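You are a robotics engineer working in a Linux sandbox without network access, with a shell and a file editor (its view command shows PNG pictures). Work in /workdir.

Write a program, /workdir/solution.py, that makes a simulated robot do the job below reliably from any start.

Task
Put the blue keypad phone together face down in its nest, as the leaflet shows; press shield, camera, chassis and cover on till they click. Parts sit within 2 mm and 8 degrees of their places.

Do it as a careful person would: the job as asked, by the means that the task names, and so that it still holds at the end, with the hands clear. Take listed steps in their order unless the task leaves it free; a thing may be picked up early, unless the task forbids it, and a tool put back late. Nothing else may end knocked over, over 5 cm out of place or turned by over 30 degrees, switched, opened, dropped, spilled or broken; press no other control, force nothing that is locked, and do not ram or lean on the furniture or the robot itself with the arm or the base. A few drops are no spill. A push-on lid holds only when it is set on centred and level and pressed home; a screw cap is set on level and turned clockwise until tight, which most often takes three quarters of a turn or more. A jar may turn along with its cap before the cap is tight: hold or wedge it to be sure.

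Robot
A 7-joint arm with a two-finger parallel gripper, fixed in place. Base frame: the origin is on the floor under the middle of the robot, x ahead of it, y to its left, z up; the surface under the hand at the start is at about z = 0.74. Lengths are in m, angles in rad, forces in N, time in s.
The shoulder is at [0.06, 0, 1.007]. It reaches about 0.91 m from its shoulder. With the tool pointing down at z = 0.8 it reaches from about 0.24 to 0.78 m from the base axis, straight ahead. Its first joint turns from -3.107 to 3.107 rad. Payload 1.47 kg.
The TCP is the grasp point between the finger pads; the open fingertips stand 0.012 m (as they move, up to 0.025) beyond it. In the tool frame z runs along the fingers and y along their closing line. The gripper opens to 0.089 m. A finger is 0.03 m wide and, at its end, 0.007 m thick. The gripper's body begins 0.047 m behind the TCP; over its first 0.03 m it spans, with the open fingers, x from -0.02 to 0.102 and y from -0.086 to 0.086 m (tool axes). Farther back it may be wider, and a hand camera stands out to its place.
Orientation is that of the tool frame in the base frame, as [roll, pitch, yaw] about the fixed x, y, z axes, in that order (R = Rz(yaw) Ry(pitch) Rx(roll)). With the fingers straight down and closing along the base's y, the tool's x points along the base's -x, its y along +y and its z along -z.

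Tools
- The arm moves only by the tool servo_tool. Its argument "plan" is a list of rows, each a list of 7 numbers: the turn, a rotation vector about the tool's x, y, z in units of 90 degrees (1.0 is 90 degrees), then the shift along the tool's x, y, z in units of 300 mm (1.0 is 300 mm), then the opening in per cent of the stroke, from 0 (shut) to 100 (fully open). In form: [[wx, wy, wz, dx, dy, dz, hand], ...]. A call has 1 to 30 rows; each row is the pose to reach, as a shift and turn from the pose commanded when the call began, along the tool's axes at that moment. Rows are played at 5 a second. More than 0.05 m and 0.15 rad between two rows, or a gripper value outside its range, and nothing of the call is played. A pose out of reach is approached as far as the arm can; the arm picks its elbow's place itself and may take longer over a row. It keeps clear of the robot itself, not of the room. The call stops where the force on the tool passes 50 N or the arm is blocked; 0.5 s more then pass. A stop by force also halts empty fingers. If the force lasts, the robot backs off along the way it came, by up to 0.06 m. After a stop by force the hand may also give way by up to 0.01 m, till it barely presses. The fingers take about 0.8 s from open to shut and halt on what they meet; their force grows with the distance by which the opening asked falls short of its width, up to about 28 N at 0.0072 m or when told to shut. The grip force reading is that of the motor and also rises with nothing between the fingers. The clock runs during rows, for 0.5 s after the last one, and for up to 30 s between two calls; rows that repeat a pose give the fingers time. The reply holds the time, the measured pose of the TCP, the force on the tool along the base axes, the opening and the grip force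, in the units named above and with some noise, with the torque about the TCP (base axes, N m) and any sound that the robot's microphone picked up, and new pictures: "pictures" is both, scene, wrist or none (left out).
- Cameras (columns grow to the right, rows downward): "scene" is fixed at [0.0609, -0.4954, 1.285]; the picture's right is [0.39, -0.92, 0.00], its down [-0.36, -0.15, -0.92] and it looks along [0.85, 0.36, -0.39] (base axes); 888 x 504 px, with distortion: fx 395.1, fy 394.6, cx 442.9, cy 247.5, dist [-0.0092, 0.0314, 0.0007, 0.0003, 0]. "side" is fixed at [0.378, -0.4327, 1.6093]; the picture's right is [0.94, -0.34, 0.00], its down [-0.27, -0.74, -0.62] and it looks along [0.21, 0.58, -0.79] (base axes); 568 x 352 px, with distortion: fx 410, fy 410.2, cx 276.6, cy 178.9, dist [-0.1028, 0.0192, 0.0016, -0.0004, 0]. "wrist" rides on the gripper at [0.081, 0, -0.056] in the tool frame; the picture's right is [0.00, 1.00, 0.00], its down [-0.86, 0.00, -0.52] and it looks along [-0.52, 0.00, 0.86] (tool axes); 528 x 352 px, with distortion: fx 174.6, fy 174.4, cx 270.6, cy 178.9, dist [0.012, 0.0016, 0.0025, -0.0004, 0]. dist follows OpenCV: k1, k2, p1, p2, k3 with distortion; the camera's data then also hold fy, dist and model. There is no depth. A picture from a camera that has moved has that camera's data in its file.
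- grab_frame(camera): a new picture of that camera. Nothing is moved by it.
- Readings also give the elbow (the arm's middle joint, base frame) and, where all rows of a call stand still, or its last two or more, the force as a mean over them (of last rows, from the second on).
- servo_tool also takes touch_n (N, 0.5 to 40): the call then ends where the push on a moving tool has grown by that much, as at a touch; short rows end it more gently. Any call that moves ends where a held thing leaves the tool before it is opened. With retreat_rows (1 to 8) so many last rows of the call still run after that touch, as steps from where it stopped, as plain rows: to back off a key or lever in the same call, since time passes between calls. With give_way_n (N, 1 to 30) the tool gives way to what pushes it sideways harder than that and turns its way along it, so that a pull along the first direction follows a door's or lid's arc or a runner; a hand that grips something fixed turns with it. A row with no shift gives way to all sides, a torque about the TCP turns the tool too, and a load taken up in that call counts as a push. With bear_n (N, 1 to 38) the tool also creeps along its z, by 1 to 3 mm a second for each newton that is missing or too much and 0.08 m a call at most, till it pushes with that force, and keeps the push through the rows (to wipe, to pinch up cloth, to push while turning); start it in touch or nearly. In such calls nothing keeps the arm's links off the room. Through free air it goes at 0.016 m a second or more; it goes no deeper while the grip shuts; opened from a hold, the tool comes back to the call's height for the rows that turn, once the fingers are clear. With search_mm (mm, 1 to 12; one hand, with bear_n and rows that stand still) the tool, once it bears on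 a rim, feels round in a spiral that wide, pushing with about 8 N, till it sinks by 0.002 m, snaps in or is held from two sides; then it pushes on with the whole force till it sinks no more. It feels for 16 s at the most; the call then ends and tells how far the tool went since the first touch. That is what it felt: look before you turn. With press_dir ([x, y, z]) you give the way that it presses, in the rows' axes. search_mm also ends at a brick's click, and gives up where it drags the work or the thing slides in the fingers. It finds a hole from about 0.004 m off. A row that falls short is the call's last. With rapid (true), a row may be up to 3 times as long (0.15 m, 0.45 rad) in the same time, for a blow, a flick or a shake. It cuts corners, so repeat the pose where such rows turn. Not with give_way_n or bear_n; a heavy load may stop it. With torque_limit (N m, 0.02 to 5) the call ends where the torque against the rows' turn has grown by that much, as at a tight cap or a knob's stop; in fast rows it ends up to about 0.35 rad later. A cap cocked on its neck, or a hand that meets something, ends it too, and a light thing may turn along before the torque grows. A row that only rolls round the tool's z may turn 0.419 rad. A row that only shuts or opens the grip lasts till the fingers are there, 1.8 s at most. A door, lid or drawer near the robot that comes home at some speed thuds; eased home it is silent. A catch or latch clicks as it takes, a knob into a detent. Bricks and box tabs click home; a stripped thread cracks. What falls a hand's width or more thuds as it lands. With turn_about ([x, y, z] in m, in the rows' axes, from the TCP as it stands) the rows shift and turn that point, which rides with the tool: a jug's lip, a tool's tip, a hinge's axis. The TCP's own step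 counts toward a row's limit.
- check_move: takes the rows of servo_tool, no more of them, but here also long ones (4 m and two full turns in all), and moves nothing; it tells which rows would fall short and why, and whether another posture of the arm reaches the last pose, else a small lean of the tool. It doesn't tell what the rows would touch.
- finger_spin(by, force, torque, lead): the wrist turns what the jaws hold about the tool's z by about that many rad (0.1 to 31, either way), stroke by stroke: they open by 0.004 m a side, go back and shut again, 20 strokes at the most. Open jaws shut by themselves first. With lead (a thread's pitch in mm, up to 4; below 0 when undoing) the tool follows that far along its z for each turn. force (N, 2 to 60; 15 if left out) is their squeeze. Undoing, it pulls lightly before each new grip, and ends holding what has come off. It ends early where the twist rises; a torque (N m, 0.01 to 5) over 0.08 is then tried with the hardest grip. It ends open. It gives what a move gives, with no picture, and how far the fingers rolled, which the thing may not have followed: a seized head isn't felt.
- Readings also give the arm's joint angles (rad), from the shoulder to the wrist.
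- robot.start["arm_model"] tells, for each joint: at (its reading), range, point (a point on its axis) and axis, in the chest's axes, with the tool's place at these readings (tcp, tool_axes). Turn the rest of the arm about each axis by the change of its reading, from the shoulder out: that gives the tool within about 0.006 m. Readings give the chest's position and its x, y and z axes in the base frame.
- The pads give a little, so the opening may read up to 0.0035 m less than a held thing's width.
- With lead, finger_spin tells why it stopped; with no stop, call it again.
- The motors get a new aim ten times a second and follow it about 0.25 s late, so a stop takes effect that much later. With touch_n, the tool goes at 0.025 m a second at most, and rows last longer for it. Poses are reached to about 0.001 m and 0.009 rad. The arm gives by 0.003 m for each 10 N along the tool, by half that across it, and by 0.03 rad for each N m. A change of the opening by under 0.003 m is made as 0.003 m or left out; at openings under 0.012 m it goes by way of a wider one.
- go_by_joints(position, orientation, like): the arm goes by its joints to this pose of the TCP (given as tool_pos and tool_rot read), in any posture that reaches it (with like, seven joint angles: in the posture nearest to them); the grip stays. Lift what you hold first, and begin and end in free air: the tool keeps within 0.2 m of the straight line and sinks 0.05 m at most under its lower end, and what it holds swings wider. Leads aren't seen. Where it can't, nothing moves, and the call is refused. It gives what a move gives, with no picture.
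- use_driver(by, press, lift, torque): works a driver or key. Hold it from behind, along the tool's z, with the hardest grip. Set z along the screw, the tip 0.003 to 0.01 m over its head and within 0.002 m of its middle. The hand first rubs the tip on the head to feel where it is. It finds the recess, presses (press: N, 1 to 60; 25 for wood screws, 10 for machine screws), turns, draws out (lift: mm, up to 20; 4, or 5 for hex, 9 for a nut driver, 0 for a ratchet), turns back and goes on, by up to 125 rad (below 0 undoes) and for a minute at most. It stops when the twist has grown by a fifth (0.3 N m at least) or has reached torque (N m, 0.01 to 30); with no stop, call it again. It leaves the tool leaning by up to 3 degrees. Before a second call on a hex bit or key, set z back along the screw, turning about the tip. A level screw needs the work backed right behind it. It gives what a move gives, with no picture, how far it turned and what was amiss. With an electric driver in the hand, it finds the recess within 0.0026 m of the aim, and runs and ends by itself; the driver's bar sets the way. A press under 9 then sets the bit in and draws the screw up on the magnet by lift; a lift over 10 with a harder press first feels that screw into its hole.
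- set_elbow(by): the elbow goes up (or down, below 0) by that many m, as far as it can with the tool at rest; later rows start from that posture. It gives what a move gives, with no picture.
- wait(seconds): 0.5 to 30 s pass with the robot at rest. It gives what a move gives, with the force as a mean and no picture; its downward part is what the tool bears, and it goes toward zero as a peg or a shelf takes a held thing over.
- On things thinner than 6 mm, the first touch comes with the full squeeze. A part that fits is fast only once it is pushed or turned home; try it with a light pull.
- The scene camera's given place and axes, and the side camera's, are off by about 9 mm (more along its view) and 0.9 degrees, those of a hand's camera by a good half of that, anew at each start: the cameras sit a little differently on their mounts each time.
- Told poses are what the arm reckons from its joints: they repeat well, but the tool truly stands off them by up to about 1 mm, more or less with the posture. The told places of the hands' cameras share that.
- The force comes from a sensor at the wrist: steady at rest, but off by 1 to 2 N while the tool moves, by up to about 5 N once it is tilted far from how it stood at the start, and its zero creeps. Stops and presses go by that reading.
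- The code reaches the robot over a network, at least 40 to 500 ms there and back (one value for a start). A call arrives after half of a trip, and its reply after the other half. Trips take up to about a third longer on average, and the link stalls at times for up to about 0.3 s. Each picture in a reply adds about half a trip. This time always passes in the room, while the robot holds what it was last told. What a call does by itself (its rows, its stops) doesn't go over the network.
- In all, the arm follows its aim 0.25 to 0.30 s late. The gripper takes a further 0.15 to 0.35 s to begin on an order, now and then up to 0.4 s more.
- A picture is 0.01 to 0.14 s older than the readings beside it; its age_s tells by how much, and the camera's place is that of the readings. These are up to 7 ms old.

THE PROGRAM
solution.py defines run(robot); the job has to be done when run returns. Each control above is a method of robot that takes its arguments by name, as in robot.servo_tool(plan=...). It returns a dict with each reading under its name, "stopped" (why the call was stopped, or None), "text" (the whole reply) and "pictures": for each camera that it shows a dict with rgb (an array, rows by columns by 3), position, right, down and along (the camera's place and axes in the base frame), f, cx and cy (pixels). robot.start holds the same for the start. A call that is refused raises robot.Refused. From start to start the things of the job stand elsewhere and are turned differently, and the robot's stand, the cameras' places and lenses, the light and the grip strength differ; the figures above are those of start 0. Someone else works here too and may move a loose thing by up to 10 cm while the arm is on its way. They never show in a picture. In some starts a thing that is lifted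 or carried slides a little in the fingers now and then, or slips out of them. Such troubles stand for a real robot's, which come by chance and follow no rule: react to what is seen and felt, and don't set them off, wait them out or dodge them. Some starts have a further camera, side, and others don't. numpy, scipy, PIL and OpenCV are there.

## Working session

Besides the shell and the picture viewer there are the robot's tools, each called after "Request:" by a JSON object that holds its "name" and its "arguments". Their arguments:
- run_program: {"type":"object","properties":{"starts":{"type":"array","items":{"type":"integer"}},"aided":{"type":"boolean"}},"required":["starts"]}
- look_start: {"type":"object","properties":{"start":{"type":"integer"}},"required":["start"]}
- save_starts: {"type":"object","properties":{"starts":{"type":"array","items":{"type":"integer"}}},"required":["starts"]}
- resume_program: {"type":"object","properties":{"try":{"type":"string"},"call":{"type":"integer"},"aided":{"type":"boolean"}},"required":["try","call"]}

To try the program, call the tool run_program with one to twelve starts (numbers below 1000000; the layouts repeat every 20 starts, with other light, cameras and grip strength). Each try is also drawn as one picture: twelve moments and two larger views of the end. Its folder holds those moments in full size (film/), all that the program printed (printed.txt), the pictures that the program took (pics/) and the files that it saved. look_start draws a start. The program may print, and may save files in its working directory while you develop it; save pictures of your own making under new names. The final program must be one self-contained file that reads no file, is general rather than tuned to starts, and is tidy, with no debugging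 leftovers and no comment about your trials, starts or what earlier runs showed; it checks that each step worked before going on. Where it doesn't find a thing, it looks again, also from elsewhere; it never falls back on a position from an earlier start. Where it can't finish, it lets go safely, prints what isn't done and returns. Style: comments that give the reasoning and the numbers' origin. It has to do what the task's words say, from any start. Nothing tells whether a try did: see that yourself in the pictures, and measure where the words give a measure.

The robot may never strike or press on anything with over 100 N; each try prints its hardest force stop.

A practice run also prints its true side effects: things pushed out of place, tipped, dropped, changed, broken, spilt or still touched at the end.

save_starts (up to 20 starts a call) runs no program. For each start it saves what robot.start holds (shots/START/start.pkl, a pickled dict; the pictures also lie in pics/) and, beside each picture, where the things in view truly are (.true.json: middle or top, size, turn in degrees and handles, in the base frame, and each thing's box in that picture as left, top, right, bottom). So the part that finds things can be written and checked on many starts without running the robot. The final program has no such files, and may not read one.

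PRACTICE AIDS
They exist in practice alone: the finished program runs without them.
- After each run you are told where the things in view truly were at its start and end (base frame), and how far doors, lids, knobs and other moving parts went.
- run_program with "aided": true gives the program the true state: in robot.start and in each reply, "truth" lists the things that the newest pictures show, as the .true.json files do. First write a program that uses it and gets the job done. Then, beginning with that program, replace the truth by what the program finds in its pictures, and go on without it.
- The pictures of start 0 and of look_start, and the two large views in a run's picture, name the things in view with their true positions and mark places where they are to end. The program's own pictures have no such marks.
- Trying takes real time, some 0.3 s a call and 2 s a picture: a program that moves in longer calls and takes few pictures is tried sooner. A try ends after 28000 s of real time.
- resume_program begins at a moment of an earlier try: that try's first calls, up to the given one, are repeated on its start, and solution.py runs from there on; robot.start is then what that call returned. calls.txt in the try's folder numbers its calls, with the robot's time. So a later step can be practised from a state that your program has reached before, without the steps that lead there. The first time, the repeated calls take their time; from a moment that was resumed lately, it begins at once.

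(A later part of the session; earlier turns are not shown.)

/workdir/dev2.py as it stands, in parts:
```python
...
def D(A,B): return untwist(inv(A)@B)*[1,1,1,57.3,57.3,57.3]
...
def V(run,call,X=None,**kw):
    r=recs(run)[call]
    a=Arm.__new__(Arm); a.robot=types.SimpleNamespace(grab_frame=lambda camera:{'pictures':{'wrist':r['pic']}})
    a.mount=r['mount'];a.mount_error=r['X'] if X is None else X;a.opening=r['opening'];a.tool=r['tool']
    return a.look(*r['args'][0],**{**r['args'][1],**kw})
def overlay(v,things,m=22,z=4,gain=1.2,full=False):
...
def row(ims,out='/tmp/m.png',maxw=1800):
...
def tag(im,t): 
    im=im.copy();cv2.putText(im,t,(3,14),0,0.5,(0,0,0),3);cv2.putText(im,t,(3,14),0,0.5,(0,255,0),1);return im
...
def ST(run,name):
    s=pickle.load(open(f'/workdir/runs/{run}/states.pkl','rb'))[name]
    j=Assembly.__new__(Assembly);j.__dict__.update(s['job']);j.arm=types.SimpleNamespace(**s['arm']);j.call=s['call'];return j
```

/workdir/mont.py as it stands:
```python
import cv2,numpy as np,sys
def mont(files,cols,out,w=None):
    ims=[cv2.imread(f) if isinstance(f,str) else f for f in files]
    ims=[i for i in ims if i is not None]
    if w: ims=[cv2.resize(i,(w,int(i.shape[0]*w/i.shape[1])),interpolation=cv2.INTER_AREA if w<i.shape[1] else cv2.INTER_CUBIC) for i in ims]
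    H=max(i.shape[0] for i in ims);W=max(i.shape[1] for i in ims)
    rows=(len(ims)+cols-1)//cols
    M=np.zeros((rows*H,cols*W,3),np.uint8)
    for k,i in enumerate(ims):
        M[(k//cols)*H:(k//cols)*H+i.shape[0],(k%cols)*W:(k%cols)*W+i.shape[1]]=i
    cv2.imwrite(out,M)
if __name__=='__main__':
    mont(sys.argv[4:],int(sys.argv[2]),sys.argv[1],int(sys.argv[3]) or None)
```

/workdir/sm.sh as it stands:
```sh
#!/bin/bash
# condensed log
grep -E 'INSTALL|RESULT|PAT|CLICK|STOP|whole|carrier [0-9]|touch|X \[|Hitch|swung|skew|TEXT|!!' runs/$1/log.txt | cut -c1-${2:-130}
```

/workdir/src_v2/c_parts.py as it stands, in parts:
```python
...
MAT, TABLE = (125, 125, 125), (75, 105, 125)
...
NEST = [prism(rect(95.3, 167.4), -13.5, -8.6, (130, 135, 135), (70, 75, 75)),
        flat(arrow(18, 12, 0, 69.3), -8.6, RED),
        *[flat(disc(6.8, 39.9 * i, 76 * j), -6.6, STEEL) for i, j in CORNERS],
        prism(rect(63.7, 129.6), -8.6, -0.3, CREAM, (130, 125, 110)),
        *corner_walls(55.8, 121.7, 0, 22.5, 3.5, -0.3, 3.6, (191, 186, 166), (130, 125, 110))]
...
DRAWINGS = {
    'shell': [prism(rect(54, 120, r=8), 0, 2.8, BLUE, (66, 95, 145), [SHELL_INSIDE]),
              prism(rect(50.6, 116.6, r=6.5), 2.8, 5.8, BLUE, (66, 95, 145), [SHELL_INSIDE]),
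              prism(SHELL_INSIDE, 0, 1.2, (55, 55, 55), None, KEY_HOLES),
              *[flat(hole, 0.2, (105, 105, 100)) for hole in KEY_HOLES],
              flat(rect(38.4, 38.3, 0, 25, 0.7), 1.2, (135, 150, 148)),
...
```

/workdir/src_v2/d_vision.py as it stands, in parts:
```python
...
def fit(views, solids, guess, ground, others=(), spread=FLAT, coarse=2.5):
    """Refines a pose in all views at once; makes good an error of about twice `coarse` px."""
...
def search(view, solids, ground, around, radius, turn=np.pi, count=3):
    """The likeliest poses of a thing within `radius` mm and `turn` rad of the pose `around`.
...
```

```bash
cd /workdir && for s in 15 19; do echo == $s; grep -E "nest\?|cal |X \[|likeliest" runs/015_start$s/log.txt | cut -c1-170; ./sm.sh 015_start$s | head -90; done
```

```text
== 15
#3 nest? 0.40 (0.68 1.00 [524.99 449.94 736.96 -44.62°])
#5 cal (0.78 1.00 [521.28 445.25 736.69 -44.70°])
#7 cal (0.79 0.96 [522.91 445.33 754.37 -44.64°])
#9 cal (0.71 0.96 [523.03 445.13 756.50 -44.70°])
#11 cal (0.73 0.98 [527.48 447.63 755.35 -44.82°])
#13 cal (0.76 0.98 [524.61 450.13 754.34 -44.83°])
#15 cal (0.79 1.00 [524.29 449.57 753.27 -44.92°])
#17 cal (0.75 1.00 [524.40 449.80 753.93 -44.85°])
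#27 X [ -1.32  -1.16 -16.96  -0.03   0.06   0.19] nest [524.21 449.63 753.79 -44.87°] [753.84 753.74] res [0.91 0.35 0.94 0.24 0.39 0.62 0.17]
#35   likeliest shell [(0.47, -152.0, -16.0, -1.0), (0.45, -152.0, -16.0, -1.0), (0.18, -18.0, -2.0, -1.0)] TRUE [406, 546] yaw -42.0 tilt 0 z [753, 759]
#35   likeliest menu pad [(0.67, 168.0, -126.0, -1.0), (0.39, 168.0, -129.0, -1.0), (0.18, 322.0, -42.0, -1.0)] TRUE [555, 241] yaw -39.0 tilt 0 z [753, 757]
#35   likeliest number pad [(0.92, 224.0, 30.0, -1.0), (0.5, 225.0, 11.0, -1.0), (0.4, 200.0, 28.0, -1.0)] TRUE [704, 313] yaw -39.0 tilt 0 z [753, 757]
#35   likeliest earpiece [(0.94, 158.0, -54.0, -1.0), (0.88, 158.0, -54.0, -1.0), (0.59, -234.0, 40.0, -1.0)] TRUE [599, 300] yaw -39.0 tilt 0 z [753, 756]
#35   likeliest screen [(0.88, 149.0, 22.0, -1.0), (0.22, 149.0, 23.0, -1.0), (0.13, 154.0, 21.0, -1.0)] TRUE [646, 360] yaw -39.0 tilt 0 z [753, 756]
#35   likeliest board [(0.66, -328.0, -24.0, -1.0), (0.61, -328.0, -23.0, -1.0), (0.2, -239.0, -60.0, -1.0)] TRUE [276, 665] yaw -42.0 tilt 0 z [753, 756]
#35   likeliest camera [(0.86, 211.0, -49.0, -1.0), (0.86, 211.0, -48.0, -1.0), (0.47, -262.0, 6.0, -1.0)] TRUE [640, 266] yaw -39.0 tilt 0 z [753, 758]
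#35   likeliest shield [(0.78, 300.0, 37.0, -1.0), (0.48, 128.0, 53.0, -1.0), (0.47, -156.0, 19.0, -1.0)] TRUE [764, 264] yaw -39.0 tilt 0 z [753, 756]
#35   likeliest motor [(0.71, 316.0, -39.0, -1.0), (0.57, -12.0, 73.0, -1.0), (0.48, 148.0, 37.0, -1.0)] TRUE [721, 199] yaw -39.0 tilt 0 z [753, 757]
#35   likeliest torch [(0.86, 264.0, -44.0, -1.0), (0.74, 264.0, -44.0, -1.0), (0.6, 315.0, -39.0, -1.0)] TRUE [681, 232] yaw -39.0 tilt 0 z [753, 758]
#35   likeliest SIM [(0.75, 315.0, -112.0, -1.0), (0.27, -158.0, -64.0, -1.0), (0.25, -136.0, -63.0, -1.0)] TRUE [668, 148] yaw -39.0 tilt 0 z [753, 754]
#35   likeliest speaker [(0.87, 243.0, -120.0, -1.0), (0.81, 243.0, -119.0, -1.0), (0.38, -326.0, -31.0, -1.0)] TRUE [613, 194] yaw -39.0 tilt 0 z [753, 757]
#35   likeliest chassis [(0.74, -240.0, -20.0, -1.0), (0.55, -240.0, -19.0, -1.0), (0.28, -86.0, -11.0, -1.0)] TRUE [341, 605] yaw -42.0 tilt 0 z [753, 761]
#35   likeliest battery [(0.81, -165.0, 117.0, -1.0), (0.51, 172.0, -133.0, -1.0), (0.49, 219.0, 34.0, -1.0)] TRUE [489, 649] yaw -42.0 tilt 0 z [753, 758]
#35   likeliest cover [(0.78, -295.0, 111.0, -1.0), (0.26, -289.0, -119.0, -1.0), (0.25, -229.0, -117.0, -1.0)] TRUE [394, 737] yaw 48.0 tilt 0 z [753, 759]
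#27 X [ -1.32  -1.16 -16.96  -0.03   0.06   0.19] nest [524.21 449.63 753.79 -44.87°] [753.84 753.74] res [0.91 0.35 0.94 0.24 0.3
#35 #### INSTALL shell t=80 cpu=22
#51   touch [0.09 0.19 0.25 0.14] [-0.3 -0.2  0.4]
#56   RESULT 0.71 [-0.2   0.25  0.06] 0.28 TRUE [525, 450] yaw -45.0 tilt 0 z [754, 760]
#61   PAT 0.29 0.00 [-0.4 -0.5  2. ]
#62 #### INSTALL menu pad t=146 cpu=23
#64   whole 0.70 0.39 [-0.11 -0.07  0.06]
#64   carrier 0.71 0.39 [-0.02 -0.    0.01] in nest [-0.34  0.17  0.13]
#85   whole 0.78 0.39 [0.16 0.16 0.09]
#85   carrier 0.78 0.39 [ 0.02  0.01 -0.02] in nest [-0.16  0.34  0.2 ]
#85   RESULT 0.94 [-0.13  0.34 -0.4 ] 0.49 TRUE [521, 446] yaw -45.0 tilt 0 z [754, 758]
#90   PAT 0.08 0.15 [-0.1  0.   1.8]
#91 #### INSTALL number pad t=200 cpu=24
#93   whole 0.77 0.36 [ 0.02 -0.05  0.09]
#93   carrier 0.76 0.36 [-0.   -0.01 -0.02] in nest [-0.14  0.28  0.26]
#117   whole 0.86 0.35 [-0.05  0.07  0.09]
#117   carrier 0.85 0.35 [ 0.03  0.01 -0.02] in nest [-0.17  0.36  0.33]
#117   RESULT 0.96 [-0.36 -0.29  0.36] 0.48 TRUE [501, 427] yaw -44.0 tilt 0 z [754, 758]
#122   PAT 0.22 0.08 [-0.4 -0.4  2.1]
#123 #### INSTALL earpiece t=260 cpu=26
#125   whole 0.83 1.00 [ 0.29 -0.16 -0.29]
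#125   carrier 0.80 1.00 [ 0.05 -0.01  0.02] in nest [0.16 0.2  0.06]
#145   whole 0.81 1.00 [ 0.06  0.13 -0.07]
#145   carrier 0.77 1.00 [0.01 0.   0.01] in nest [0.24 0.33 0.  ]
#145   RESULT 0.93 [-0.07  0.59 -0.61] 0.68 TRUE [561, 487] yaw -45.0 tilt 0 z [755, 758]
#151   PAT -0.01 0.15 [0.4 0.  2. ]
#152 #### INSTALL screen t=315 cpu=27
#154   whole 0.86 1.00 [-0.37 -0.23  0.02]
#154   carrier 0.83 1.00 [-0.04  0.01  0.01] in nest [-0.17  0.11  0.04]
#174   whole 0.87 0.99 [ 0.25 -0.04 -0.07]
#174   carrier 0.85 0.99 [ 0.04  0.03 -0.04] in nest [ 0.12  0.1  -0.08]
#174   RESULT 0.94 [-0.17  0.51  0.05] 0.53 TRUE [542, 468] yaw -45.0 tilt 0 z [755, 758]
#179   PAT -0.01 0.08 [-0.2 -0.6  1.9]
#180 #### INSTALL board t=368 cpu=29
#182   whole 0.86 1.00 [-0.43 -0.04  0.26]
#182   carrier 0.84 1.00 [-0.06 -0.05  0.06] in nest [-0.36  0.    0.24]
#210   RESULT 0.73 [ 0.2   0.54 -0.32] 0.67 TRUE [525, 450] yaw -45.0 tilt 0 z [758, 761]
#215   PAT -0.15 0.04 [-0.2 -0.5  2.1]
#216 #### INSTALL camera t=436 cpu=32
#218   whole 0.65 1.00 [-0.04 -0.04 -0.03]
#218   carrier 0.73 1.00 [-0.02 -0.09  0.04] in nest [-0.22  0.41 -0.07]
#240   whole 0.65 1.00 [ 0.01  0.11 -0.28]
#240   carrier 0.73 1.00 [ 0.02 -0.13  0.  ] in nest [-0.19  0.39 -0.35]
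#240   RESULT 0.69 [-0.28 -0.39  0.02] 0.39 TRUE [558, 483] yaw -45.0 tilt 0 z [761, 765]
#245   PAT 1.45 0.00 [ 0.2 -0.4  2.1]
#247    TEXT ['heard: snap']
#247   CLICK True
#248 #### INSTALL shield t=495 cpu=34
#250   whole 0.73 1.00 [-0.13 -1.17 -0.17]
#250   carrier 0.76 1.00 [-0.04  0.03  0.15] in nest [-0.37 -0.75 -0.37]
#256   !! ground -7.35
#274   whole 0.76 1.00 [-0.02  0.21 -0.03]
#274   carrier 0.80 1.00 [-0.07 -0.05  0.08] in nest [-0.45 -0.58 -0.33]
#274   RESULT 0.90 [-0.03 -0.12 -0.9 ] 0.36 TRUE [543, 469] yaw -46.0 tilt 0 z [761, 764]
#279   PAT 1.47 0.04 [ 0.4 -0.2  2. ]
#282    TEXT ['heard: snap']
#282   CLICK True
#283 #### INSTALL motor t=561 cpu=36
#285   whole 0.65 0.40 [ 0.28 -0.38  0.27]
#285   carrier 0.74 0.39 [0.03 0.01 0.11] in nest [-0.14 -0.96  0.05]
#291   !! ground -6.09
#315   whole 0.74 0.47 [ 0.17  0.27 -0.01]
#315   carrier 0.79 0.47 [ 0.02 -0.02  0.01] in nest [ 0.04 -0.71  0.05]
#315   RESULT 0.93 [ 0.07 -0.3  -0.  ] 0.30 TRUE [546, 493] yaw -47.0 tilt 0 z [759, 763]
#320   PAT 0.22 0.08 [-0.4 -0.5  2.1]
#321 #### INSTALL torch t=631 cpu=38
#323   whole 0.66 0.44 [-0.28  0.1  -0.06]
#323   carrier 0.77 0.44 [ 0.   -0.06 -0.02] in nest [-0.24 -0.67 -0.02]
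#327   !! Hitch the torch is not where it was TRUE [681, 232] yaw -39.0 tilt 0 z [753, 758]
#330   whole 0.66 0.45 [-0.17 -0.25  0.  ]
#330   carrier 0.77 0.46 [ 0.   -0.02  0.02] in nest [-0.41 -0.93 -0.  ]
#334   !! Hitch the torch is not where it was TRUE [681, 232] yaw -39.0 tilt 0 z [753, 758]
#337   whole 0.67 0.45 [ 0.18  0.18 -0.02]
#337   carrier 0.77 0.46 [ 0.01 -0.01  0.02] in nest [-0.21 -0.76 -0.01]
#341   !! Hitch the torch is not where it was TRUE [681, 232] yaw -39.0 tilt 0 z [753, 758]
#344   whole 0.68 0.46 [ 0.12 -0.35  0.02]
#344   carrier 0.78 0.46 [0.01 0.04 0.02] in nest [-0.08 -1.07  0.03]
#348   !! Hitch the torch is not where it was TRUE [681, 232] yaw -39.0 tilt 0 z [753, 758]
#351   whole 0.68 0.46 [-0.34  0.27 -0.11]
#351   carrier 0.78 0.46 [ 0.04 -0.01  0.06] in nest [-0.39 -0.81 -0.01]
#355   !! Hitch the torch is not where it was TRUE [681, 232] yaw -39.0 tilt 0 z [753, 758]
#358   whole 0.67 0.45 [ 0.23 -0.18  0.05]
#358   carrier 0.78 0.46 [0.01 0.   0.04] in nest [-0.15 -0.99  0.09]
#362   !! Hitch the torch is not where it was TRUE [681, 232] yaw -39.0 tilt 0 z [753, 758]
#365   whole 0.69 0.46 [-0.31 -0.01 -0.01]
#365   carrier 0.79 0.47 [-0.   -0.01  0.05] in nest [-0.47 -1.    0.13]
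#369   !! Hitch the torch is not where it was TRUE [681, 232] yaw -39.0 tilt 0 z [753, 758]
#372   whole 0.65 0.49 [ 0.37  0.05 -0.03]
#372   carrier 0.77 0.49 [0.01 0.01 0.1 ] in nest [-0.09 -0.95  0.19]
#376   !! Hitch the torch is not where it was TRUE [681, 232] yaw -39.0 tilt 0 z [753, 758]
== 19
#3 nest? 0.40 (0.61 1.00 [490.06 553.44 742.57 -45.44°])
#5 cal (0.78 1.00 [487.61 550.85 749.76 -45.05°])
#7 cal (0.78 0.97 [487.82 552.33 754.31 -44.97°])
#9 cal (0.70 0.97 [489.08 552.77 755.87 -45.02°])
#11 cal (0.67 0.96 [494.26 555.39 754.68 -44.95°])
#13 cal (0.76 0.98 [489.25 555.73 754.11 -44.95°])
#15 cal (0.76 1.00 [489.50 555.67 753.67 -45.00°])
#17 cal (0.73 1.00 [489.50 555.83 753.88 -44.98°])
#27 X [-0.53 -3.31 -4.75  0.17 -0.44 -0.2 ] nest [489.41 555.69 754.00 -44.96°] [753.94 754.07] res [0.56 0.27 0.52 0.25 0.18 0.28 0.17]
#35   likeliest shell [(0.5, -152.0, -165.0, -1.0), (0.05, 391.0, 69.0, -1.0), (0.03, 391.0, -37.0, -1.0)] TRUE [265, 547] yaw -61.0 tilt 0 z [753, 759]
#35   likeliest menu pad [(0.65, 126.0, -160.0, -1.0), (0.41, 196.0, 5.0, -1.0), (0.41, 196.0, -15.0, -1.0)] TRUE [466, 353] yaw -45.0 tilt 0 z [753, 757]
#35   likeliest number pad [(0.94, 196.0, -10.0, -1.0), (0.92, 196.0, -10.0, -1.0), (0.54, 196.0, -29.0, -1.0)] TRUE [621, 410] yaw -45.0 tilt 0 z [753, 757]
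#35   likeliest earpiece [(0.9, 123.0, -87.0, -1.0), (0.12, -179.0, -217.0, -1.0), (0.08, -153.0, -224.0, -1.0)] TRUE [515, 407] yaw -45.0 tilt 0 z [753, 756]
#35   likeliest screen [(0.89, 121.0, -10.0, -1.0), (0.86, 121.0, -10.0, -1.0), (0.43, 196.0, -10.0, -1.0)] TRUE [568, 463] yaw -45.0 tilt 0 z [753, 756]
#35   likeliest board [(0.74, -322.0, -117.0, -1.0), (0.41, -79.0, -18.0, -1.0), (0.21, -80.0, -24.0, -1.0)] TRUE [179, 700] yaw -61.0 tilt 0 z [753, 756]
#35   likeliest camera [(0.86, 176.0, -87.0, -1.0), (0.79, 176.0, -86.0, -1.0), (0.55, 176.0, -80.0, -1.0)] TRUE [552, 370] yaw -45.0 tilt 0 z [753, 758]
#35   likeliest shield [(0.79, 273.0, -10.0, -1.0), (0.7, 274.0, -10.0, -1.0), (0.5, 105.0, 25.0, -1.0)] TRUE [676, 356] yaw -45.0 tilt 0 z [753, 756]
#35   likeliest motor [(0.54, 281.0, -87.0, -1.0), (0.49, 122.0, 3.0, -1.0), (0.45, 122.0, 4.0, -1.0)] TRUE [627, 296] yaw -45.0 tilt 0 z [753, 757]
#35   likeliest torch [(0.91, 229.0, -87.0, -1.0), (0.69, 229.0, -87.0, -1.0), (0.42, 190.0, 6.0, -1.0)] TRUE [590, 332] yaw -45.0 tilt 0 z [753, 758]
#35   likeliest SIM [(0.75, 273.0, -160.0, -1.0), (0.19, 100.0, -24.0, -1.0), (0.13, 116.0, -26.0, -1.0)] TRUE [570, 250] yaw -45.0 tilt 0 z [753, 754]
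#35   likeliest speaker [(0.93, 201.0, -160.0, -1.0), (0.35, -323.0, -125.0, -1.0), (0.28, -174.0, -212.0, -1.0)] TRUE [519, 300] yaw -45.0 tilt 0 z [753, 757]
#35   likeliest chassis [(0.81, -237.0, -141.0, -1.0), (0.69, -237.0, -142.0, -1.0), (0.28, -87.0, -29.0, -1.0)] TRUE [222, 623] yaw -61.0 tilt 0 z [753, 761]
#35   likeliest battery [(0.83, -123.0, -34.0, -1.0), (0.58, -123.0, -35.0, -1.0), (0.51, 273.0, 19.0, -1.0)] TRUE [377, 619] yaw -61.0 tilt 0 z [753, 758]
#35   likeliest cover [(0.67, -249.0, 1.0, -1.0), (0.24, -249.0, 0.0, -1.0), (0.14, -197.0, -14.0, -1.0)] TRUE [313, 732] yaw 29.0 tilt 0 z [753, 759]
#27 X [-0.53 -3.31 -4.75  0.17 -0.44 -0.2 ] nest [489.41 555.69 754.00 -44.96°] [753.94 754.07] res [0.56 0.27 0.52 0.25 0.18 0.28
#35 #### INSTALL shell t=77 cpu=22
#53   touch [ 0.06  0.03  0.02 -0.06] [-0.1  0.3 -0.2]
#58   RESULT 0.70 [ 0.3   0.56 -0.13] 0.62 TRUE [490, 556] yaw -45.0 tilt 0 z [754, 760]
#63   PAT -0.57 0.00 [-0.1 -0.1  1.8]
#64 #### INSTALL menu pad t=144 cpu=23
#66   whole 0.69 0.37 [-0.   -0.37  0.02]
#66   carrier 0.69 0.37 [0.01 0.   0.  ] in nest [ 0.3   0.2  -0.11]
#87   whole 0.77 0.35 [0.08 0.21 0.04]
#87   carrier 0.77 0.35 [ 0.01 -0.02  0.06] in nest [ 0.39  0.39 -0.01]
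#87   RESULT 0.94 [ 0.04  0.09 -0.06] 0.11 TRUE [485, 552] yaw -45.0 tilt 0 z [754, 758]
#92   PAT 0.16 -0.29 [-0.1 -0.1  1.9]
#93 #### INSTALL number pad t=196 cpu=25
#95   whole 0.78 0.32 [-0.13 -0.14  0.08]
#95   carrier 0.76 0.32 [-0.01 -0.06 -0.03] in nest [0.26 0.19 0.03]
#115   whole 0.86 0.32 [0.2  0.08 0.21]
#115   carrier 0.85 0.32 [0.02 0.06 0.14] in nest [0.48 0.33 0.39]
#115   RESULT 0.96 [-0.18 -0.25 -0.53] 0.45 TRUE [466, 532] yaw -45.0 tilt 0 z [754, 758]
#120   PAT -0.03 0.00 [-0.5 -0.4  2.1]
#121 #### INSTALL earpiece t=246 cpu=26
#123   whole 0.86 1.00 [-0.03 -0.07 -0.34]
#123   carrier 0.84 1.00 [ 0.01 -0.05 -0.02] in nest [0.46 0.21 0.03]
#143   whole 0.86 0.90 [-0.06 -0.15 -0.17]
#143   carrier 0.85 0.90 [-0.02 -0.01 -0.04] in nest [ 0.38  0.05 -0.18]
#143   RESULT 0.95 [ 0.01  0.58 -0.97] 0.72 TRUE [526, 592] yaw -46.0 tilt 0 z [755, 758]
#148   PAT 0.50 -0.01 [-0.6 -0.7  1.7]
#149 #### INSTALL screen t=295 cpu=27
#151   whole 0.86 1.00 [-0.22  0.15  0.14]
#151   carrier 0.85 1.00 [-0.01 -0.04  0.11] in nest [0.15 0.17 0.07]
#172   whole 0.87 1.00 [ 0.24  0.32 -0.07]
#172   carrier 0.85 1.00 [0.1  0.05 0.01] in nest [0.48 0.54 0.  ]
#172   RESULT 0.96 [-0.37 -0.14  0.14] 0.42 TRUE [507, 574] yaw -45.0 tilt 0 z [755, 758]
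#177   PAT -0.37 0.00 [0.  0.1 2. ]
#178 #### INSTALL board t=347 cpu=29
#180   whole 0.86 1.00 [-0.03 -0.56 -0.02]
#180   carrier 0.83 1.00 [ 0.08 -0.08  0.05] in nest [ 0.54 -0.1   0.04]
#213   RESULT 0.71 [ 0.81  0.27 -0.49] 1.30 TRUE [490, 555] yaw -45.0 tilt 3 z [758, 763]
#219   PAT -0.31 -0.01 [-0.5  0.2  2. ]
#220 #### INSTALL camera t=421 cpu=32
#222   whole 0.72 1.00 [-0.73  0.08  0.24]
#222   carrier 0.73 1.00 [-0.1  -0.16  0.08] in nest [ 0.51  0.1  -0.12]
#245   whole 0.75 0.92 [-0.01  0.49 -0.33]
#245   carrier 0.77 0.92 [ 0.01 -0.13 -0.07] in nest [ 0.5   0.46 -0.52]
#245   RESULT 0.64 [-0.64 -0.19  2.99] 0.88 TRUE [523, 589] yaw -45.0 tilt 0 z [761, 765]
#251   PAT 1.16 -0.03 [-0.4  0.2  1.7]
#253    TEXT ['heard: snap']
#253   CLICK True
#254 #### INSTALL shield t=479 cpu=34
#256   whole 0.69 1.00 [-0.05 -1.22 -0.01]
#256   carrier 0.72 1.00 [0.02 0.03 0.08] in nest [ 0.46 -0.73 -0.45]
#262   !! ground -7.49
#282   whole 0.74 1.00 [-0.01  0.63  0.  ]
#282   carrier 0.76 1.00 [ 0.01 -0.   -0.  ] in nest [ 0.46 -0.1  -0.45]
#282   RESULT 0.88 [-0.41  0.28 -0.27] 0.45 TRUE [509, 575] yaw -45.0 tilt 0 z [761, 764]
#287   PAT 0.79 -0.01 [-0.4  0.2  1.9]
#291    TEXT ['heard: snap']
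#291   CLICK True
#292 #### INSTALL motor t=546 cpu=36
#294   whole 0.36 0.30 [-0.91 -0.94  0.04]
#294   carrier 0.49 0.29 [-0.29  0.03  0.22] in nest [-0.75 -1.   -0.19]
#300   !! ground -6.51
#307   !! slide
#319   whole 0.61 0.39 [ 0.34 -0.06 -0.12]
#319   carrier 0.62 0.38 [0.15 0.08 0.28] in nest [-0.26 -0.98 -0.03]
#319   RESULT 0.89 [-1.9   0.29 -0.17] 1.91 TRUE [509, 601] yaw -45.0 tilt 12 z [759, 765]
#325   PAT 0.32 -0.03 [-0.7  0.   1.8]
#325   !! rub [ 1.73 -2.35  0.  ] 0.17
#329   whole 0.58 0.39 [ 0.32  0.6  -0.23]
#329   carrier 0.61 0.38 [0.05 0.07 0.14] in nest [ 0.11 -0.32 -0.12]
#329   RESULT 0.89 [ 0.43 -0.5   0.09] 0.50 TRUE [511, 599] yaw -45.0 tilt 0 z [759, 763]
#336   PAT -0.74 -0.03 [-0.6  0.2  2. ]
#337 #### INSTALL torch t=626 cpu=40
#338    TEXT ['out of reach, approached as far as the arm can: row 8 (row 8: the arm is stretched; short by 0.005 m and 0.122 rad)
#338   !! Hitch out of reach TRUE [590, 332] yaw -45.0 tilt 0 z [753, 758]
#340    TEXT ['out of reach, approached as far as the arm can: row 3 (row 3: joint 3 at its end (1 is at the shoulder); short by 0
#340   !! Hitch out of reach TRUE [590, 332] yaw -45.0 tilt 0 z [753, 758]
#342    TEXT ['out of reach, approached as far as the arm can: row 3 (row 3: the arm is stretched; short by 0.005 m and 0.122 rad)
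#342   !! Hitch out of reach TRUE [590, 332] yaw -45.0 tilt 0 z [753, 758]
#344    TEXT ['out of reach, approached as far as the arm can: row 3 (row 3: joint 3 at its end (1 is at the shoulder); short by 0
#344   !! Hitch out of reach TRUE [590, 332] yaw -45.0 tilt 0 z [753, 758]
#346    TEXT ['out of reach, approached as far as the arm can: row 3 (row 3: joint 3 at its end (1 is at the shoulder); short by 0
#346   !! Hitch out of reach TRUE [590, 332] yaw -45.0 tilt 0 z [753, 758]
#348    TEXT ['out of reach, approached as far as the arm can: row 3 (row 3: joint 3 at its end (1 is at the shoulder); short by 0
#348   !! Hitch out of reach TRUE [590, 332] yaw -45.0 tilt 0 z [753, 758]
#350    TEXT ['out of reach, approached as far as the arm can: row 3 (row 3: joint 3 at its end (1 is at the shoulder); short by 0
#350   !! Hitch out of reach TRUE [590, 332] yaw -45.0 tilt 0 z [753, 758]
#352    TEXT ['out of reach, approached as far as the arm can: row 2 (row 2: joint 3 at its end (1 is at the shoulder); short by 0
#352   !! Hitch out of reach TRUE [590, 332] yaw -45.0 tilt 0 z [753, 758]
#354    TEXT ['out of reach, approached as far as the arm can: row 1 (row 1: the arm is stretched; short by 0.004 m and 0.0 rad)']
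```

```bash
cd /workdir && ls runs/015_start19 | head -20; ls runs/015_start19/pics | head -5; sed -n '/INSTALL motor/,$p' runs/015_start19/log.txt | cut -c1-330 | head -40; grep -E "located" runs/015_*/log.txt | cut -c1-110
```

```text
calls.txt
film
film.png
log.txt
ov_037_shell_a0.jpg
ov_039_shell_b0.jpg
ov_043_shell_c0.jpg
ov_046_shell_d0.jpg
ov_052_shell_e0.jpg
ov_058_shell_f0.jpg
ov_068_menu-pad_a0.jpg
ov_070_menu-pad_b0.jpg
ov_075_menu-pad_c0.jpg
ov_078_menu-pad_d0.jpg
ov_082_menu-pad_e0.jpg
ov_087_menu-pad_f0.jpg
ov_097_number-pad_a0.jpg
ov_099_number-pad_b0.jpg
ov_104_number-pad_c0.jpg
ov_107_number-pad_d0.jpg
000_scene.json
000_scene.png
000_side.json
000_side.png
000_wrist.json
#292 #### INSTALL motor t=546 cpu=36
#292 grip motor 0 -7 0.00
#294   whole 0.36 0.30 [-0.91 -0.94  0.04]
#294   carrier 0.49 0.29 [-0.29  0.03  0.22] in nest [-0.75 -1.   -0.19]
#294 grip motor 0 -7 0.00
#296 == motor 0.80 1.00 [627.78 295.07 753.00 -45.14°] TRUE [627, 295] yaw -45.0 tilt 0 z [753, 757]
#296 grip motor 0 -7 0.00
#298   located 0.65 0.49 [-0.02 -0.01  0.27  0.    0.   -0.  ] TRUE [627, 295] yaw -45.0 tilt 0 z [753, 757]
#300   !! ground -6.51
#303   gripped 9.60 19.30 [-0.3  0.  -0.1] [-0.26 -0.09 -7.01 -0.16]
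#304   in grip 0.05 [-2.86  0.02 -0.   -0.   -0.   -0.  ] TRUE [627, 295] yaw -45.0 tilt 0 z [753, 757] [627.74 295.04 753.00 -45.29°]
#307   carried 0.31 [ 2.22 -0.01 -0.    0.   -0.   -0.  ] 9.60 19.30 TRUE [437, 664] yaw -45.0 tilt 12 z [794, 800] [438.46 663.64 795.27 -45.20°]
#307   !! slide
#313   hover True [ 0.01 -0.15 11.8   0.  ] [-0.5  0.2 -0.1]
#314   before release TRUE [509, 601] yaw -45.0 tilt 9 z [770, 776] [511.21 599.51 771.14 -45.07°]
#319   whole 0.61 0.39 [ 0.34 -0.06 -0.12]
#319   carrier 0.62 0.38 [0.15 0.08 0.28] in nest [-0.26 -0.98 -0.03]
#319   RESULT 0.89 [-1.9   0.29 -0.17] 1.91 TRUE [509, 601] yaw -45.0 tilt 12 z [759, 765]
#325   PAT 0.32 -0.03 [-0.7  0.   1.8]
#325   !! rub [ 1.73 -2.35  0.  ] 0.17
#329   whole 0.58 0.39 [ 0.32  0.6  -0.23]
#329   carrier 0.61 0.38 [0.05 0.07 0.14] in nest [ 0.11 -0.32 -0.12]
#329   RESULT 0.89 [ 0.43 -0.5   0.09] 0.50 TRUE [511, 599] yaw -45.0 tilt 0 z [759, 763]
#336   PAT -0.74 -0.03 [-0.6  0.2  2. ]
#337 #### INSTALL torch t=626 cpu=40
#337 grip torch 0 -7 0.00
#338    TEXT ['out of reach, approached as far as the arm can: row 8 (row 8: the arm is stretched; short by 0.005 m and 0.122 rad)']
#338   !! Hitch out of reach TRUE [590, 332] yaw -45.0 tilt 0 z [753, 758]
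#339 grip torch 0 -7 0.00
#340    TEXT ['out of reach, approached as far as the arm can: row 3 (row 3: joint 3 at its end (1 is at the shoulder); short by 0.005 m and 0.105 rad)']
#340   !! Hitch out of reach TRUE [590, 332] yaw -45.0 tilt 0 z [753, 758]
#341 grip torch 0 -7 0.00
#342    TEXT ['out of reach, approached as far as the arm can: row 3 (row 3: the arm is stretched; short by 0.005 m and 0.122 rad)']
#342   !! Hitch out of reach TRUE [590, 332] yaw -45.0 tilt 0 z [753, 758]
#343 grip torch 0 -7 0.00
#344    TEXT ['out of reach, approached as far as the arm can: row 3 (row 3: joint 3 at its end (1 is at the shoulder); short by 0.006 m and 0.122 rad)']
#344   !! Hitch out of reach TRUE [590, 332] yaw -45.0 tilt 0 z [753, 758]
#345 grip torch 0 -7 0.00
#346    TEXT ['out of reach, approached as far as the arm can: row 3 (row 3: joint 3 at its end (1 is at the shoulder); short by 0.003 m and 0.052 rad)']
#346   !! Hitch out of reach TRUE [590, 332] yaw -45.0 tilt 0 z [753, 758]
runs/015_start15/log.txt:#39   located 0.65 0.61 [-0.02 -0.05 -0.23 -0.    0.   -0.  ] TRUE [406, 546] yaw -42
runs/015_start15/log.txt:#68   located 0.60 0.58 [-0.01  0.02 -0.36 -0.    0.    0.07] TRUE [555, 241] yaw -39
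runs/015_start15/log.txt:#97   located 0.92 0.91 [ 0.02 -0.02  0.76 -0.    0.    0.  ] TRUE [704, 313] yaw -39
runs/015_start15/log.txt:#129   located 0.83 0.79 [ 0.05 -0.   -0.13  0.    0.    0.15] TRUE [599, 300] yaw -3
runs/015_start15/log.txt:#158   located 0.84 0.81 [ 0.01  0.01  0.47  0.    0.   -0.06] TRUE [646, 360] yaw -3
runs/015_start15/log.txt:#186   located 0.60 0.58 [-0.    0.02  0.56  0.   -0.    0.  ] TRUE [276, 665] yaw -4
runs/015_start15/log.txt:#222   located 0.79 0.79 [ 0.15  0.04 -0.28 -0.   -0.    0.72] TRUE [640, 266] yaw -3
runs/015_start15/log.txt:#254   located 0.70 0.62 [ 0.04  0.08  0.33  0.    0.   -0.02] TRUE [764, 264] yaw -3
runs/015_start15/log.txt:#289   located 0.63 0.47 [-0.   -0.01  0.17  0.   -0.   -0.  ] TRUE [721, 199] yaw -3
runs/015_start15/log.txt:#327   located 0.49 0.03 [ 0.01  0.15 -2.86 -0.   -0.   -0.47] TRUE [681, 232] yaw -3
runs/015_start15/log.txt:#334   located 0.46 -0.04 [ 0.01  0.14 -4.29  0.    0.    0.05] TRUE [681, 232] yaw -
runs/015_start15/log.txt:#341   located 0.50 0.04 [-0.05  0.07 -2.69  0.    0.   -0.06] TRUE [681, 232] yaw -3
runs/015_start15/log.txt:#348   located 0.42 -0.09 [ 0.01  0.08 -3.87  0.   -0.    0.03] TRUE [681, 232] yaw -
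runs/015_start15/log.txt:#355   located 0.46 0.00 [-0.02  0.12 -3.54  0.   -0.    0.19] TRUE [681, 232] yaw -3
runs/015_start15/log.txt:#362   located 0.48 0.01 [-0.03  0.09 -3.62 -0.    0.    0.57] TRUE [681, 232] yaw -3
runs/015_start15/log.txt:#369   located 0.43 -0.07 [ 0.03  0.1  -3.59  0.   -0.    0.13] TRUE [681, 232] yaw -
runs/015_start15/log.txt:#376   located 0.46 -0.04 [ 0.01  0.06 -3.58  0.    0.   -0.28] TRUE [681, 232] yaw -
runs/015_start19/log.txt:#39   located 0.64 0.59 [ 0.02 -0.07 -0.01 -0.    0.    0.04] TRUE [265, 547] yaw -61
runs/015_start19/log.txt:#70   located 0.57 0.51 [-0.02 -0.    0.44  0.    0.    0.12] TRUE [466, 353] yaw -45
runs/015_start19/log.txt:#99   located 0.91 0.90 [ 0.01 -0.    0.33 -0.    0.    0.01] TRUE [621, 410] yaw -45
runs/015_start19/log.txt:#127   located 0.81 0.75 [-0.08 -0.   -0.6   0.    0.    0.1 ] TRUE [515, 407] yaw -4
runs/015_start19/log.txt:#155   located 0.85 0.83 [0.04 0.   0.57 0.   0.   0.07] TRUE [568, 463] yaw -45.0 ti
runs/015_start19/log.txt:#184   located 0.63 0.59 [0.02 0.02 0.29 0.   0.   0.  ] TRUE [179, 700] yaw -61.0 ti
runs/015_start19/log.txt:#226   located 0.79 0.81 [ 0.07 -0.08 -0.12  0.    0.    1.39] TRUE [552, 370] yaw -4
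runs/015_start19/log.txt:#260   located 0.70 0.63 [ 0.02 -0.04 -0.38 -0.    0.    0.28] TRUE [676, 356] yaw -4
runs/015_start19/log.txt:#298   located 0.65 0.49 [-0.02 -0.01  0.27  0.    0.   -0.  ] TRUE [627, 295] yaw -4
runs/015_start2/log.txt:#39   located 0.64 0.62 [-0.05 -0.15 -0.47 -0.    0.   -0.02] TRUE [500, 221] yaw -81.
runs/015_start2/log.txt:#75   located 0.67 0.63 [-0.01  0.   -0.1  -0.    0.    0.01] TRUE [546, -57] yaw -78.
runs/015_start2/log.txt:#108   located 0.94 0.93 [-0.01 -0.02  0.31 -0.    0.   -0.05] TRUE [707, -95] yaw -78
runs/015_start2/log.txt:#136   located 0.88 0.86 [-0.02 -0.   -0.45  0.    0.   -0.03] TRUE [617, -39] yaw -78
runs/015_start2/log.txt:#165   located 0.85 0.80 [ 0.01  0.01 -0.16 -0.    0.    0.02] TRUE [692, -21] yaw -78
runs/015_start2/log.txt:#194   located 0.67 0.62 [-0.   -0.06 -0.02  0.   -0.    0.02] TRUE [473, 395] yaw -81
runs/015_start2/log.txt:#249   located 0.82 0.72 [ 0.03  0.    0.01  0.   -0.    0.03] TRUE [628, -91] yaw -78
runs/015_start2/log.txt:#296   located 0.76 0.72 [ 0.02  0.02 -0.63 -0.    0.   -0.03] TRUE [723, -170] yaw -7
runs/015_start2/log.txt:#331   located 0.62 0.55 [-0.01 -0.08  0.14  0.   -0.   -0.  ] TRUE [649, -194] yaw -7
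runs/015_start2/log.txt:#362   located 0.64 0.35 [ 0.02 -0.   -0.04 -0.   -0.    0.35] TRUE [639, -143] yaw -7
runs/015_start2/log.txt:#392   located 0.75 0.71 [-0.01  0.03 -0.29 -0.   -0.    0.11] TRUE [576, -201] yaw -7
runs/015_start2/log.txt:#431   located 0.90 0.88 [-0.01 -0.    0.5   0.    0.    0.08] TRUE [561, -130] yaw -7
runs/015_start2/log.txt:#467   located 0.79 0.81 [-0.02 -0.16  0.05  0.   -0.    0.04] TRUE [486, 308] yaw -81
runs/015_start2/log.txt:#511   located 0.72 0.73 [-0.03 -0.05  0.19  0.   -0.    0.01] TRUE [630, 249] yaw -81
runs/015_start2/log.txt:#551   located 0.69 0.74 [ 0.03  0.06 -0.83 -0.    0.    0.01] TRUE [611, 378] yaw 9.0
runs/015_start7/log.txt:#39   located 0.60 0.58 [-0.05 -0.14 -0.45 -0.    0.   -0.07] TRUE [412, 550] yaw -38.
runs/015_start7/log.txt:#72   located 0.49 0.44 [ 0.11  0.03  0.97  0.   -0.   -0.41] TRUE [527, 447] yaw -45.
runs/015_start7/log.txt:#96   located 0.51 0.47 [-0.35 -0.    0.82  0.   -0.   -0.53] TRUE [527, 448] yaw -45.
runs/015_start7/log.txt:#124   located 0.50 0.46 [-0.01  0.03  1.15  0.   -0.   -0.41] TRUE [527, 448] yaw -45
runs/015_start7/log.txt:#151   located 0.48 0.40 [-0.02  0.06  0.75  0.   -0.   -0.3 ] TRUE [526, 448] yaw -45
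runs/015_start7/log.txt:#184   located 0.49 0.46 [-0.18 -0.03  1.03  0.   -0.   -0.53] TRUE [527, 447] yaw -45
runs/015_start7/log.txt:#208   located 0.50 0.46 [-0.34 -0.04  0.78  0.   -0.   -0.54] TRUE [527, 448] yaw -45
runs/015_start7/log.txt:#235   located 0.48 0.45 [-0.17 -0.03  0.85  0.   -0.   -0.72] TRUE [527, 447] yaw -45
```

```bash
cd /workdir && cat > /tmp/a.py <<'E'
import sys;sys.path.insert(0,'/workdir')
from dev2 import *
ims=[]
for run,c in (('015_start7',11),('015_start7',13),('015_start2',13),('015_start2',11)):
    v=V(run,c);j=ST(run,'shell')
    ims.append(tag(overlay(v,[(NEST,j.nest)],z=1.6,full=True),f'{run} {c}'))
    for sc,T in search(v,NEST,TABLE,j.nest,40,0.15):
        f=fit([v],NEST,T,TABLE,spread=(20,20,20,1e-4,1e-4,.3),coarse=4);print(run,c,round(sc,2),D(j.nest,T),round(f.score,2),round(f.seen,2),D(j.nest,f.pose))
row(ims)
E
python /tmp/a.py
```

```text
015_start7 11 0.47 [-4.38 -4.38  0.    0.    0.    0.  ] 0.7 0.93 [-5.18  2.14 -0.7   0.    0.   -0.05]
015_start7 11 0.07 [26.27 39.4   0.    0.    0.   -8.59] -0.0 1.0 [26.65 39.97  1.68  0.    0.   -9.85]
015_start7 11 -0.07 [-35.02  39.4    0.     0.     0.     8.59] 0.02 0.44 [-33.33  39.04  -0.7    0.     0.     9.75]
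015_start7 13 0.47 [ 4.38 -8.76  0.    0.    0.    0.  ] 0.67 0.9 [ 0.05 -2.56 -0.79  0.   -0.   -0.06]
015_start7 13 0.06 [-39.4   39.4    0.     0.     0.     8.59] -0.01 1.0 [-39.59  38.21  -1.54   0.    -0.     8.95]
015_start7 13 -0.02 [39.4  39.4   0.    0.    0.    8.59] -0.01 0.28 [39.94 39.25  0.63  0.    0.    7.71]
015_start2 13 0.5 [ 4.38 -4.38  0.    0.    0.   -0.  ] 0.7 0.94 [ 0.14 -0.02  0.14  0.   -0.    0.03]
015_start2 13 0.03 [-35.02  39.4    0.     0.     0.     8.59] 0.01 1.0 [-35.29  39.14   0.52  -0.    -0.     7.7 ]
015_start2 13 -0.06 [39.4  39.4   0.    0.    0.   -8.59] -0.01 0.33 [39.72 39.54 -0.17 -0.    0.   -8.76]
015_start2 11 0.6 [ 4.38 -8.76  0.    0.    0.   -0.  ] 0.72 1.0 [ 4.46 -3.04  1.83  0.    0.    0.04]
015_start2 11 0.03 [-39.4   39.4    0.     0.     0.    -8.59] -0.01 0.4 [-40.39  39.7   -1.15  -0.    -0.    -8.83]
015_start2 11 -0.04 [-39.4  -39.4    0.     0.     0.     8.59] 0.01 0.53 [-41.25 -39.43  -0.07  -0.     0.     9.73]
```

View /tmp/m.png

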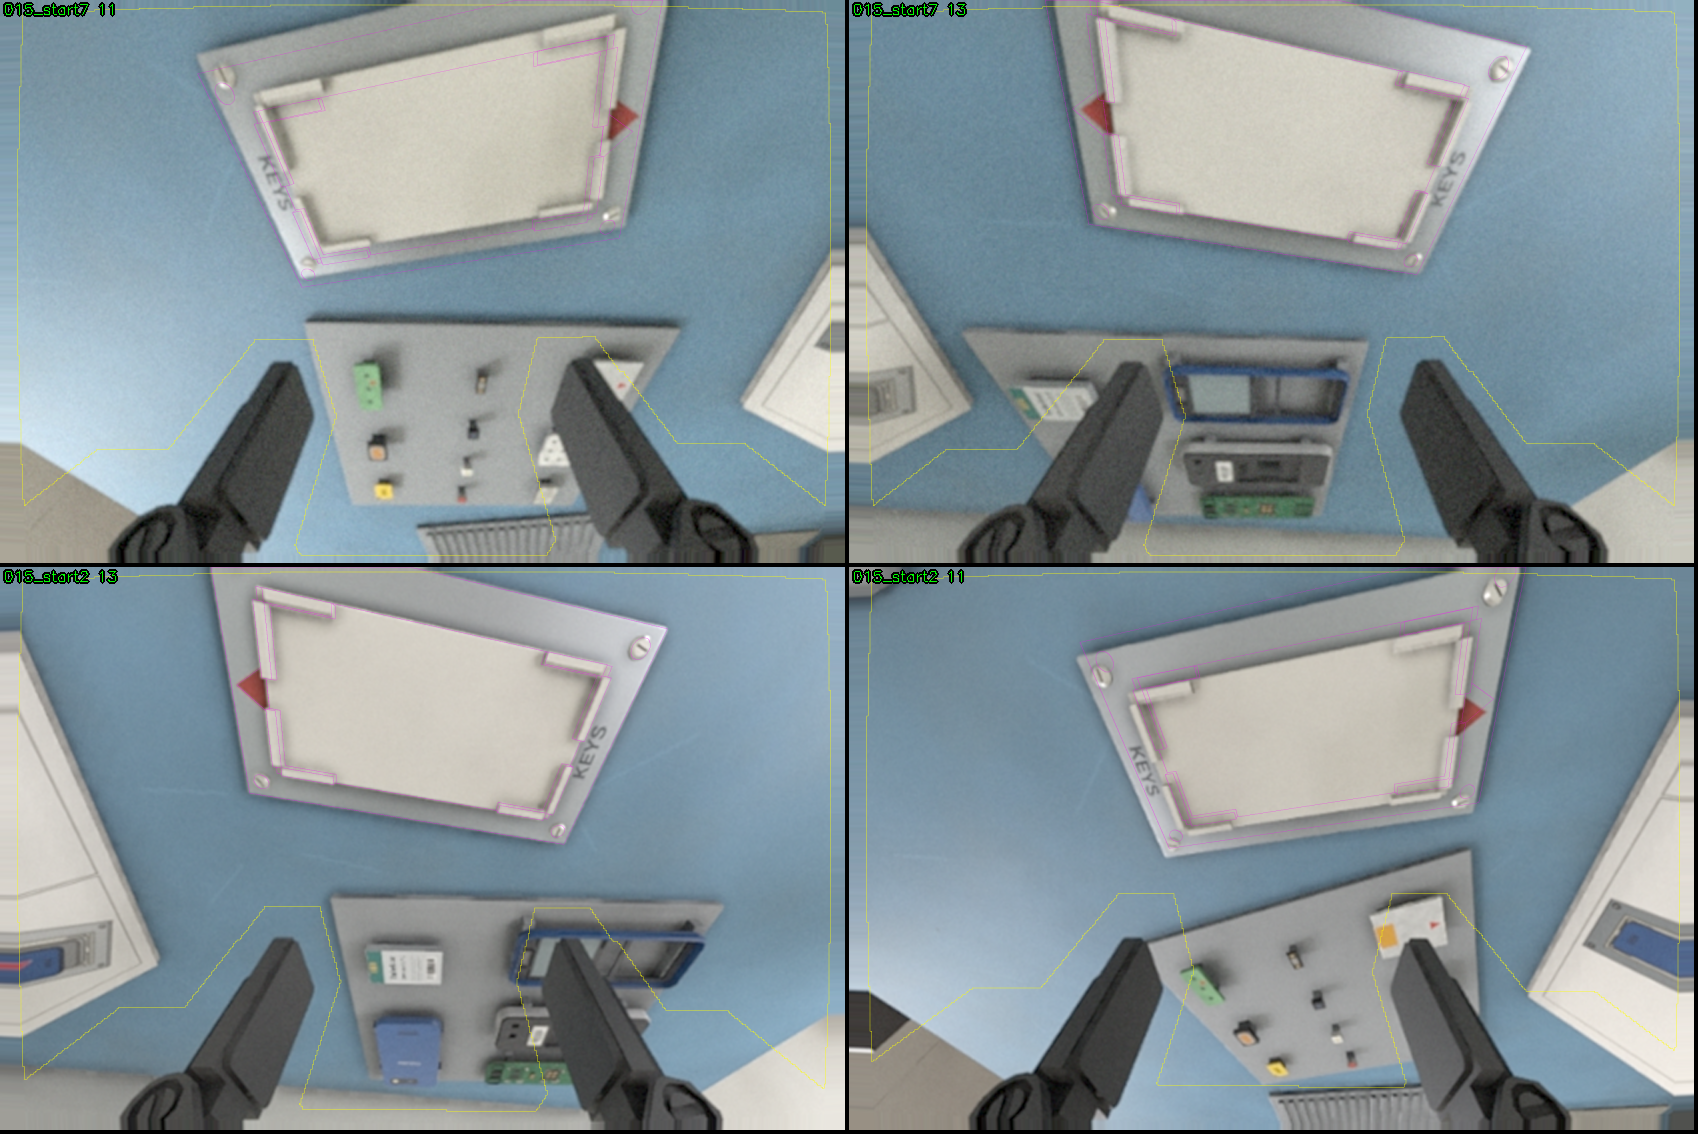

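```bash
cd /workdir && cat > /tmp/a.py <<'E'
import sys;sys.path.insert(0,'/workdir')
from dev2 import *
ims=[]
for run,c,n in (('015_start15',325,'torch'),('015_start15',327,'torch'),('015_start15',334,'torch'),('015_start2',362,'torch'),('015_start2',331,'motor'),('015_start2',249,'camera')):
    v=V(run,c);j=ST(run,n)
    T=fit([V(run,c if c==325 else c-2)],DRAWINGS[n],j.spots[n],MAT).pose
    ims.append(tag(overlay(v,[(DRAWINGS[n],T)],m=60),f'{run} {c}'))
row(ims)
E
python /tmp/a.py
```

```text
(no output)
```

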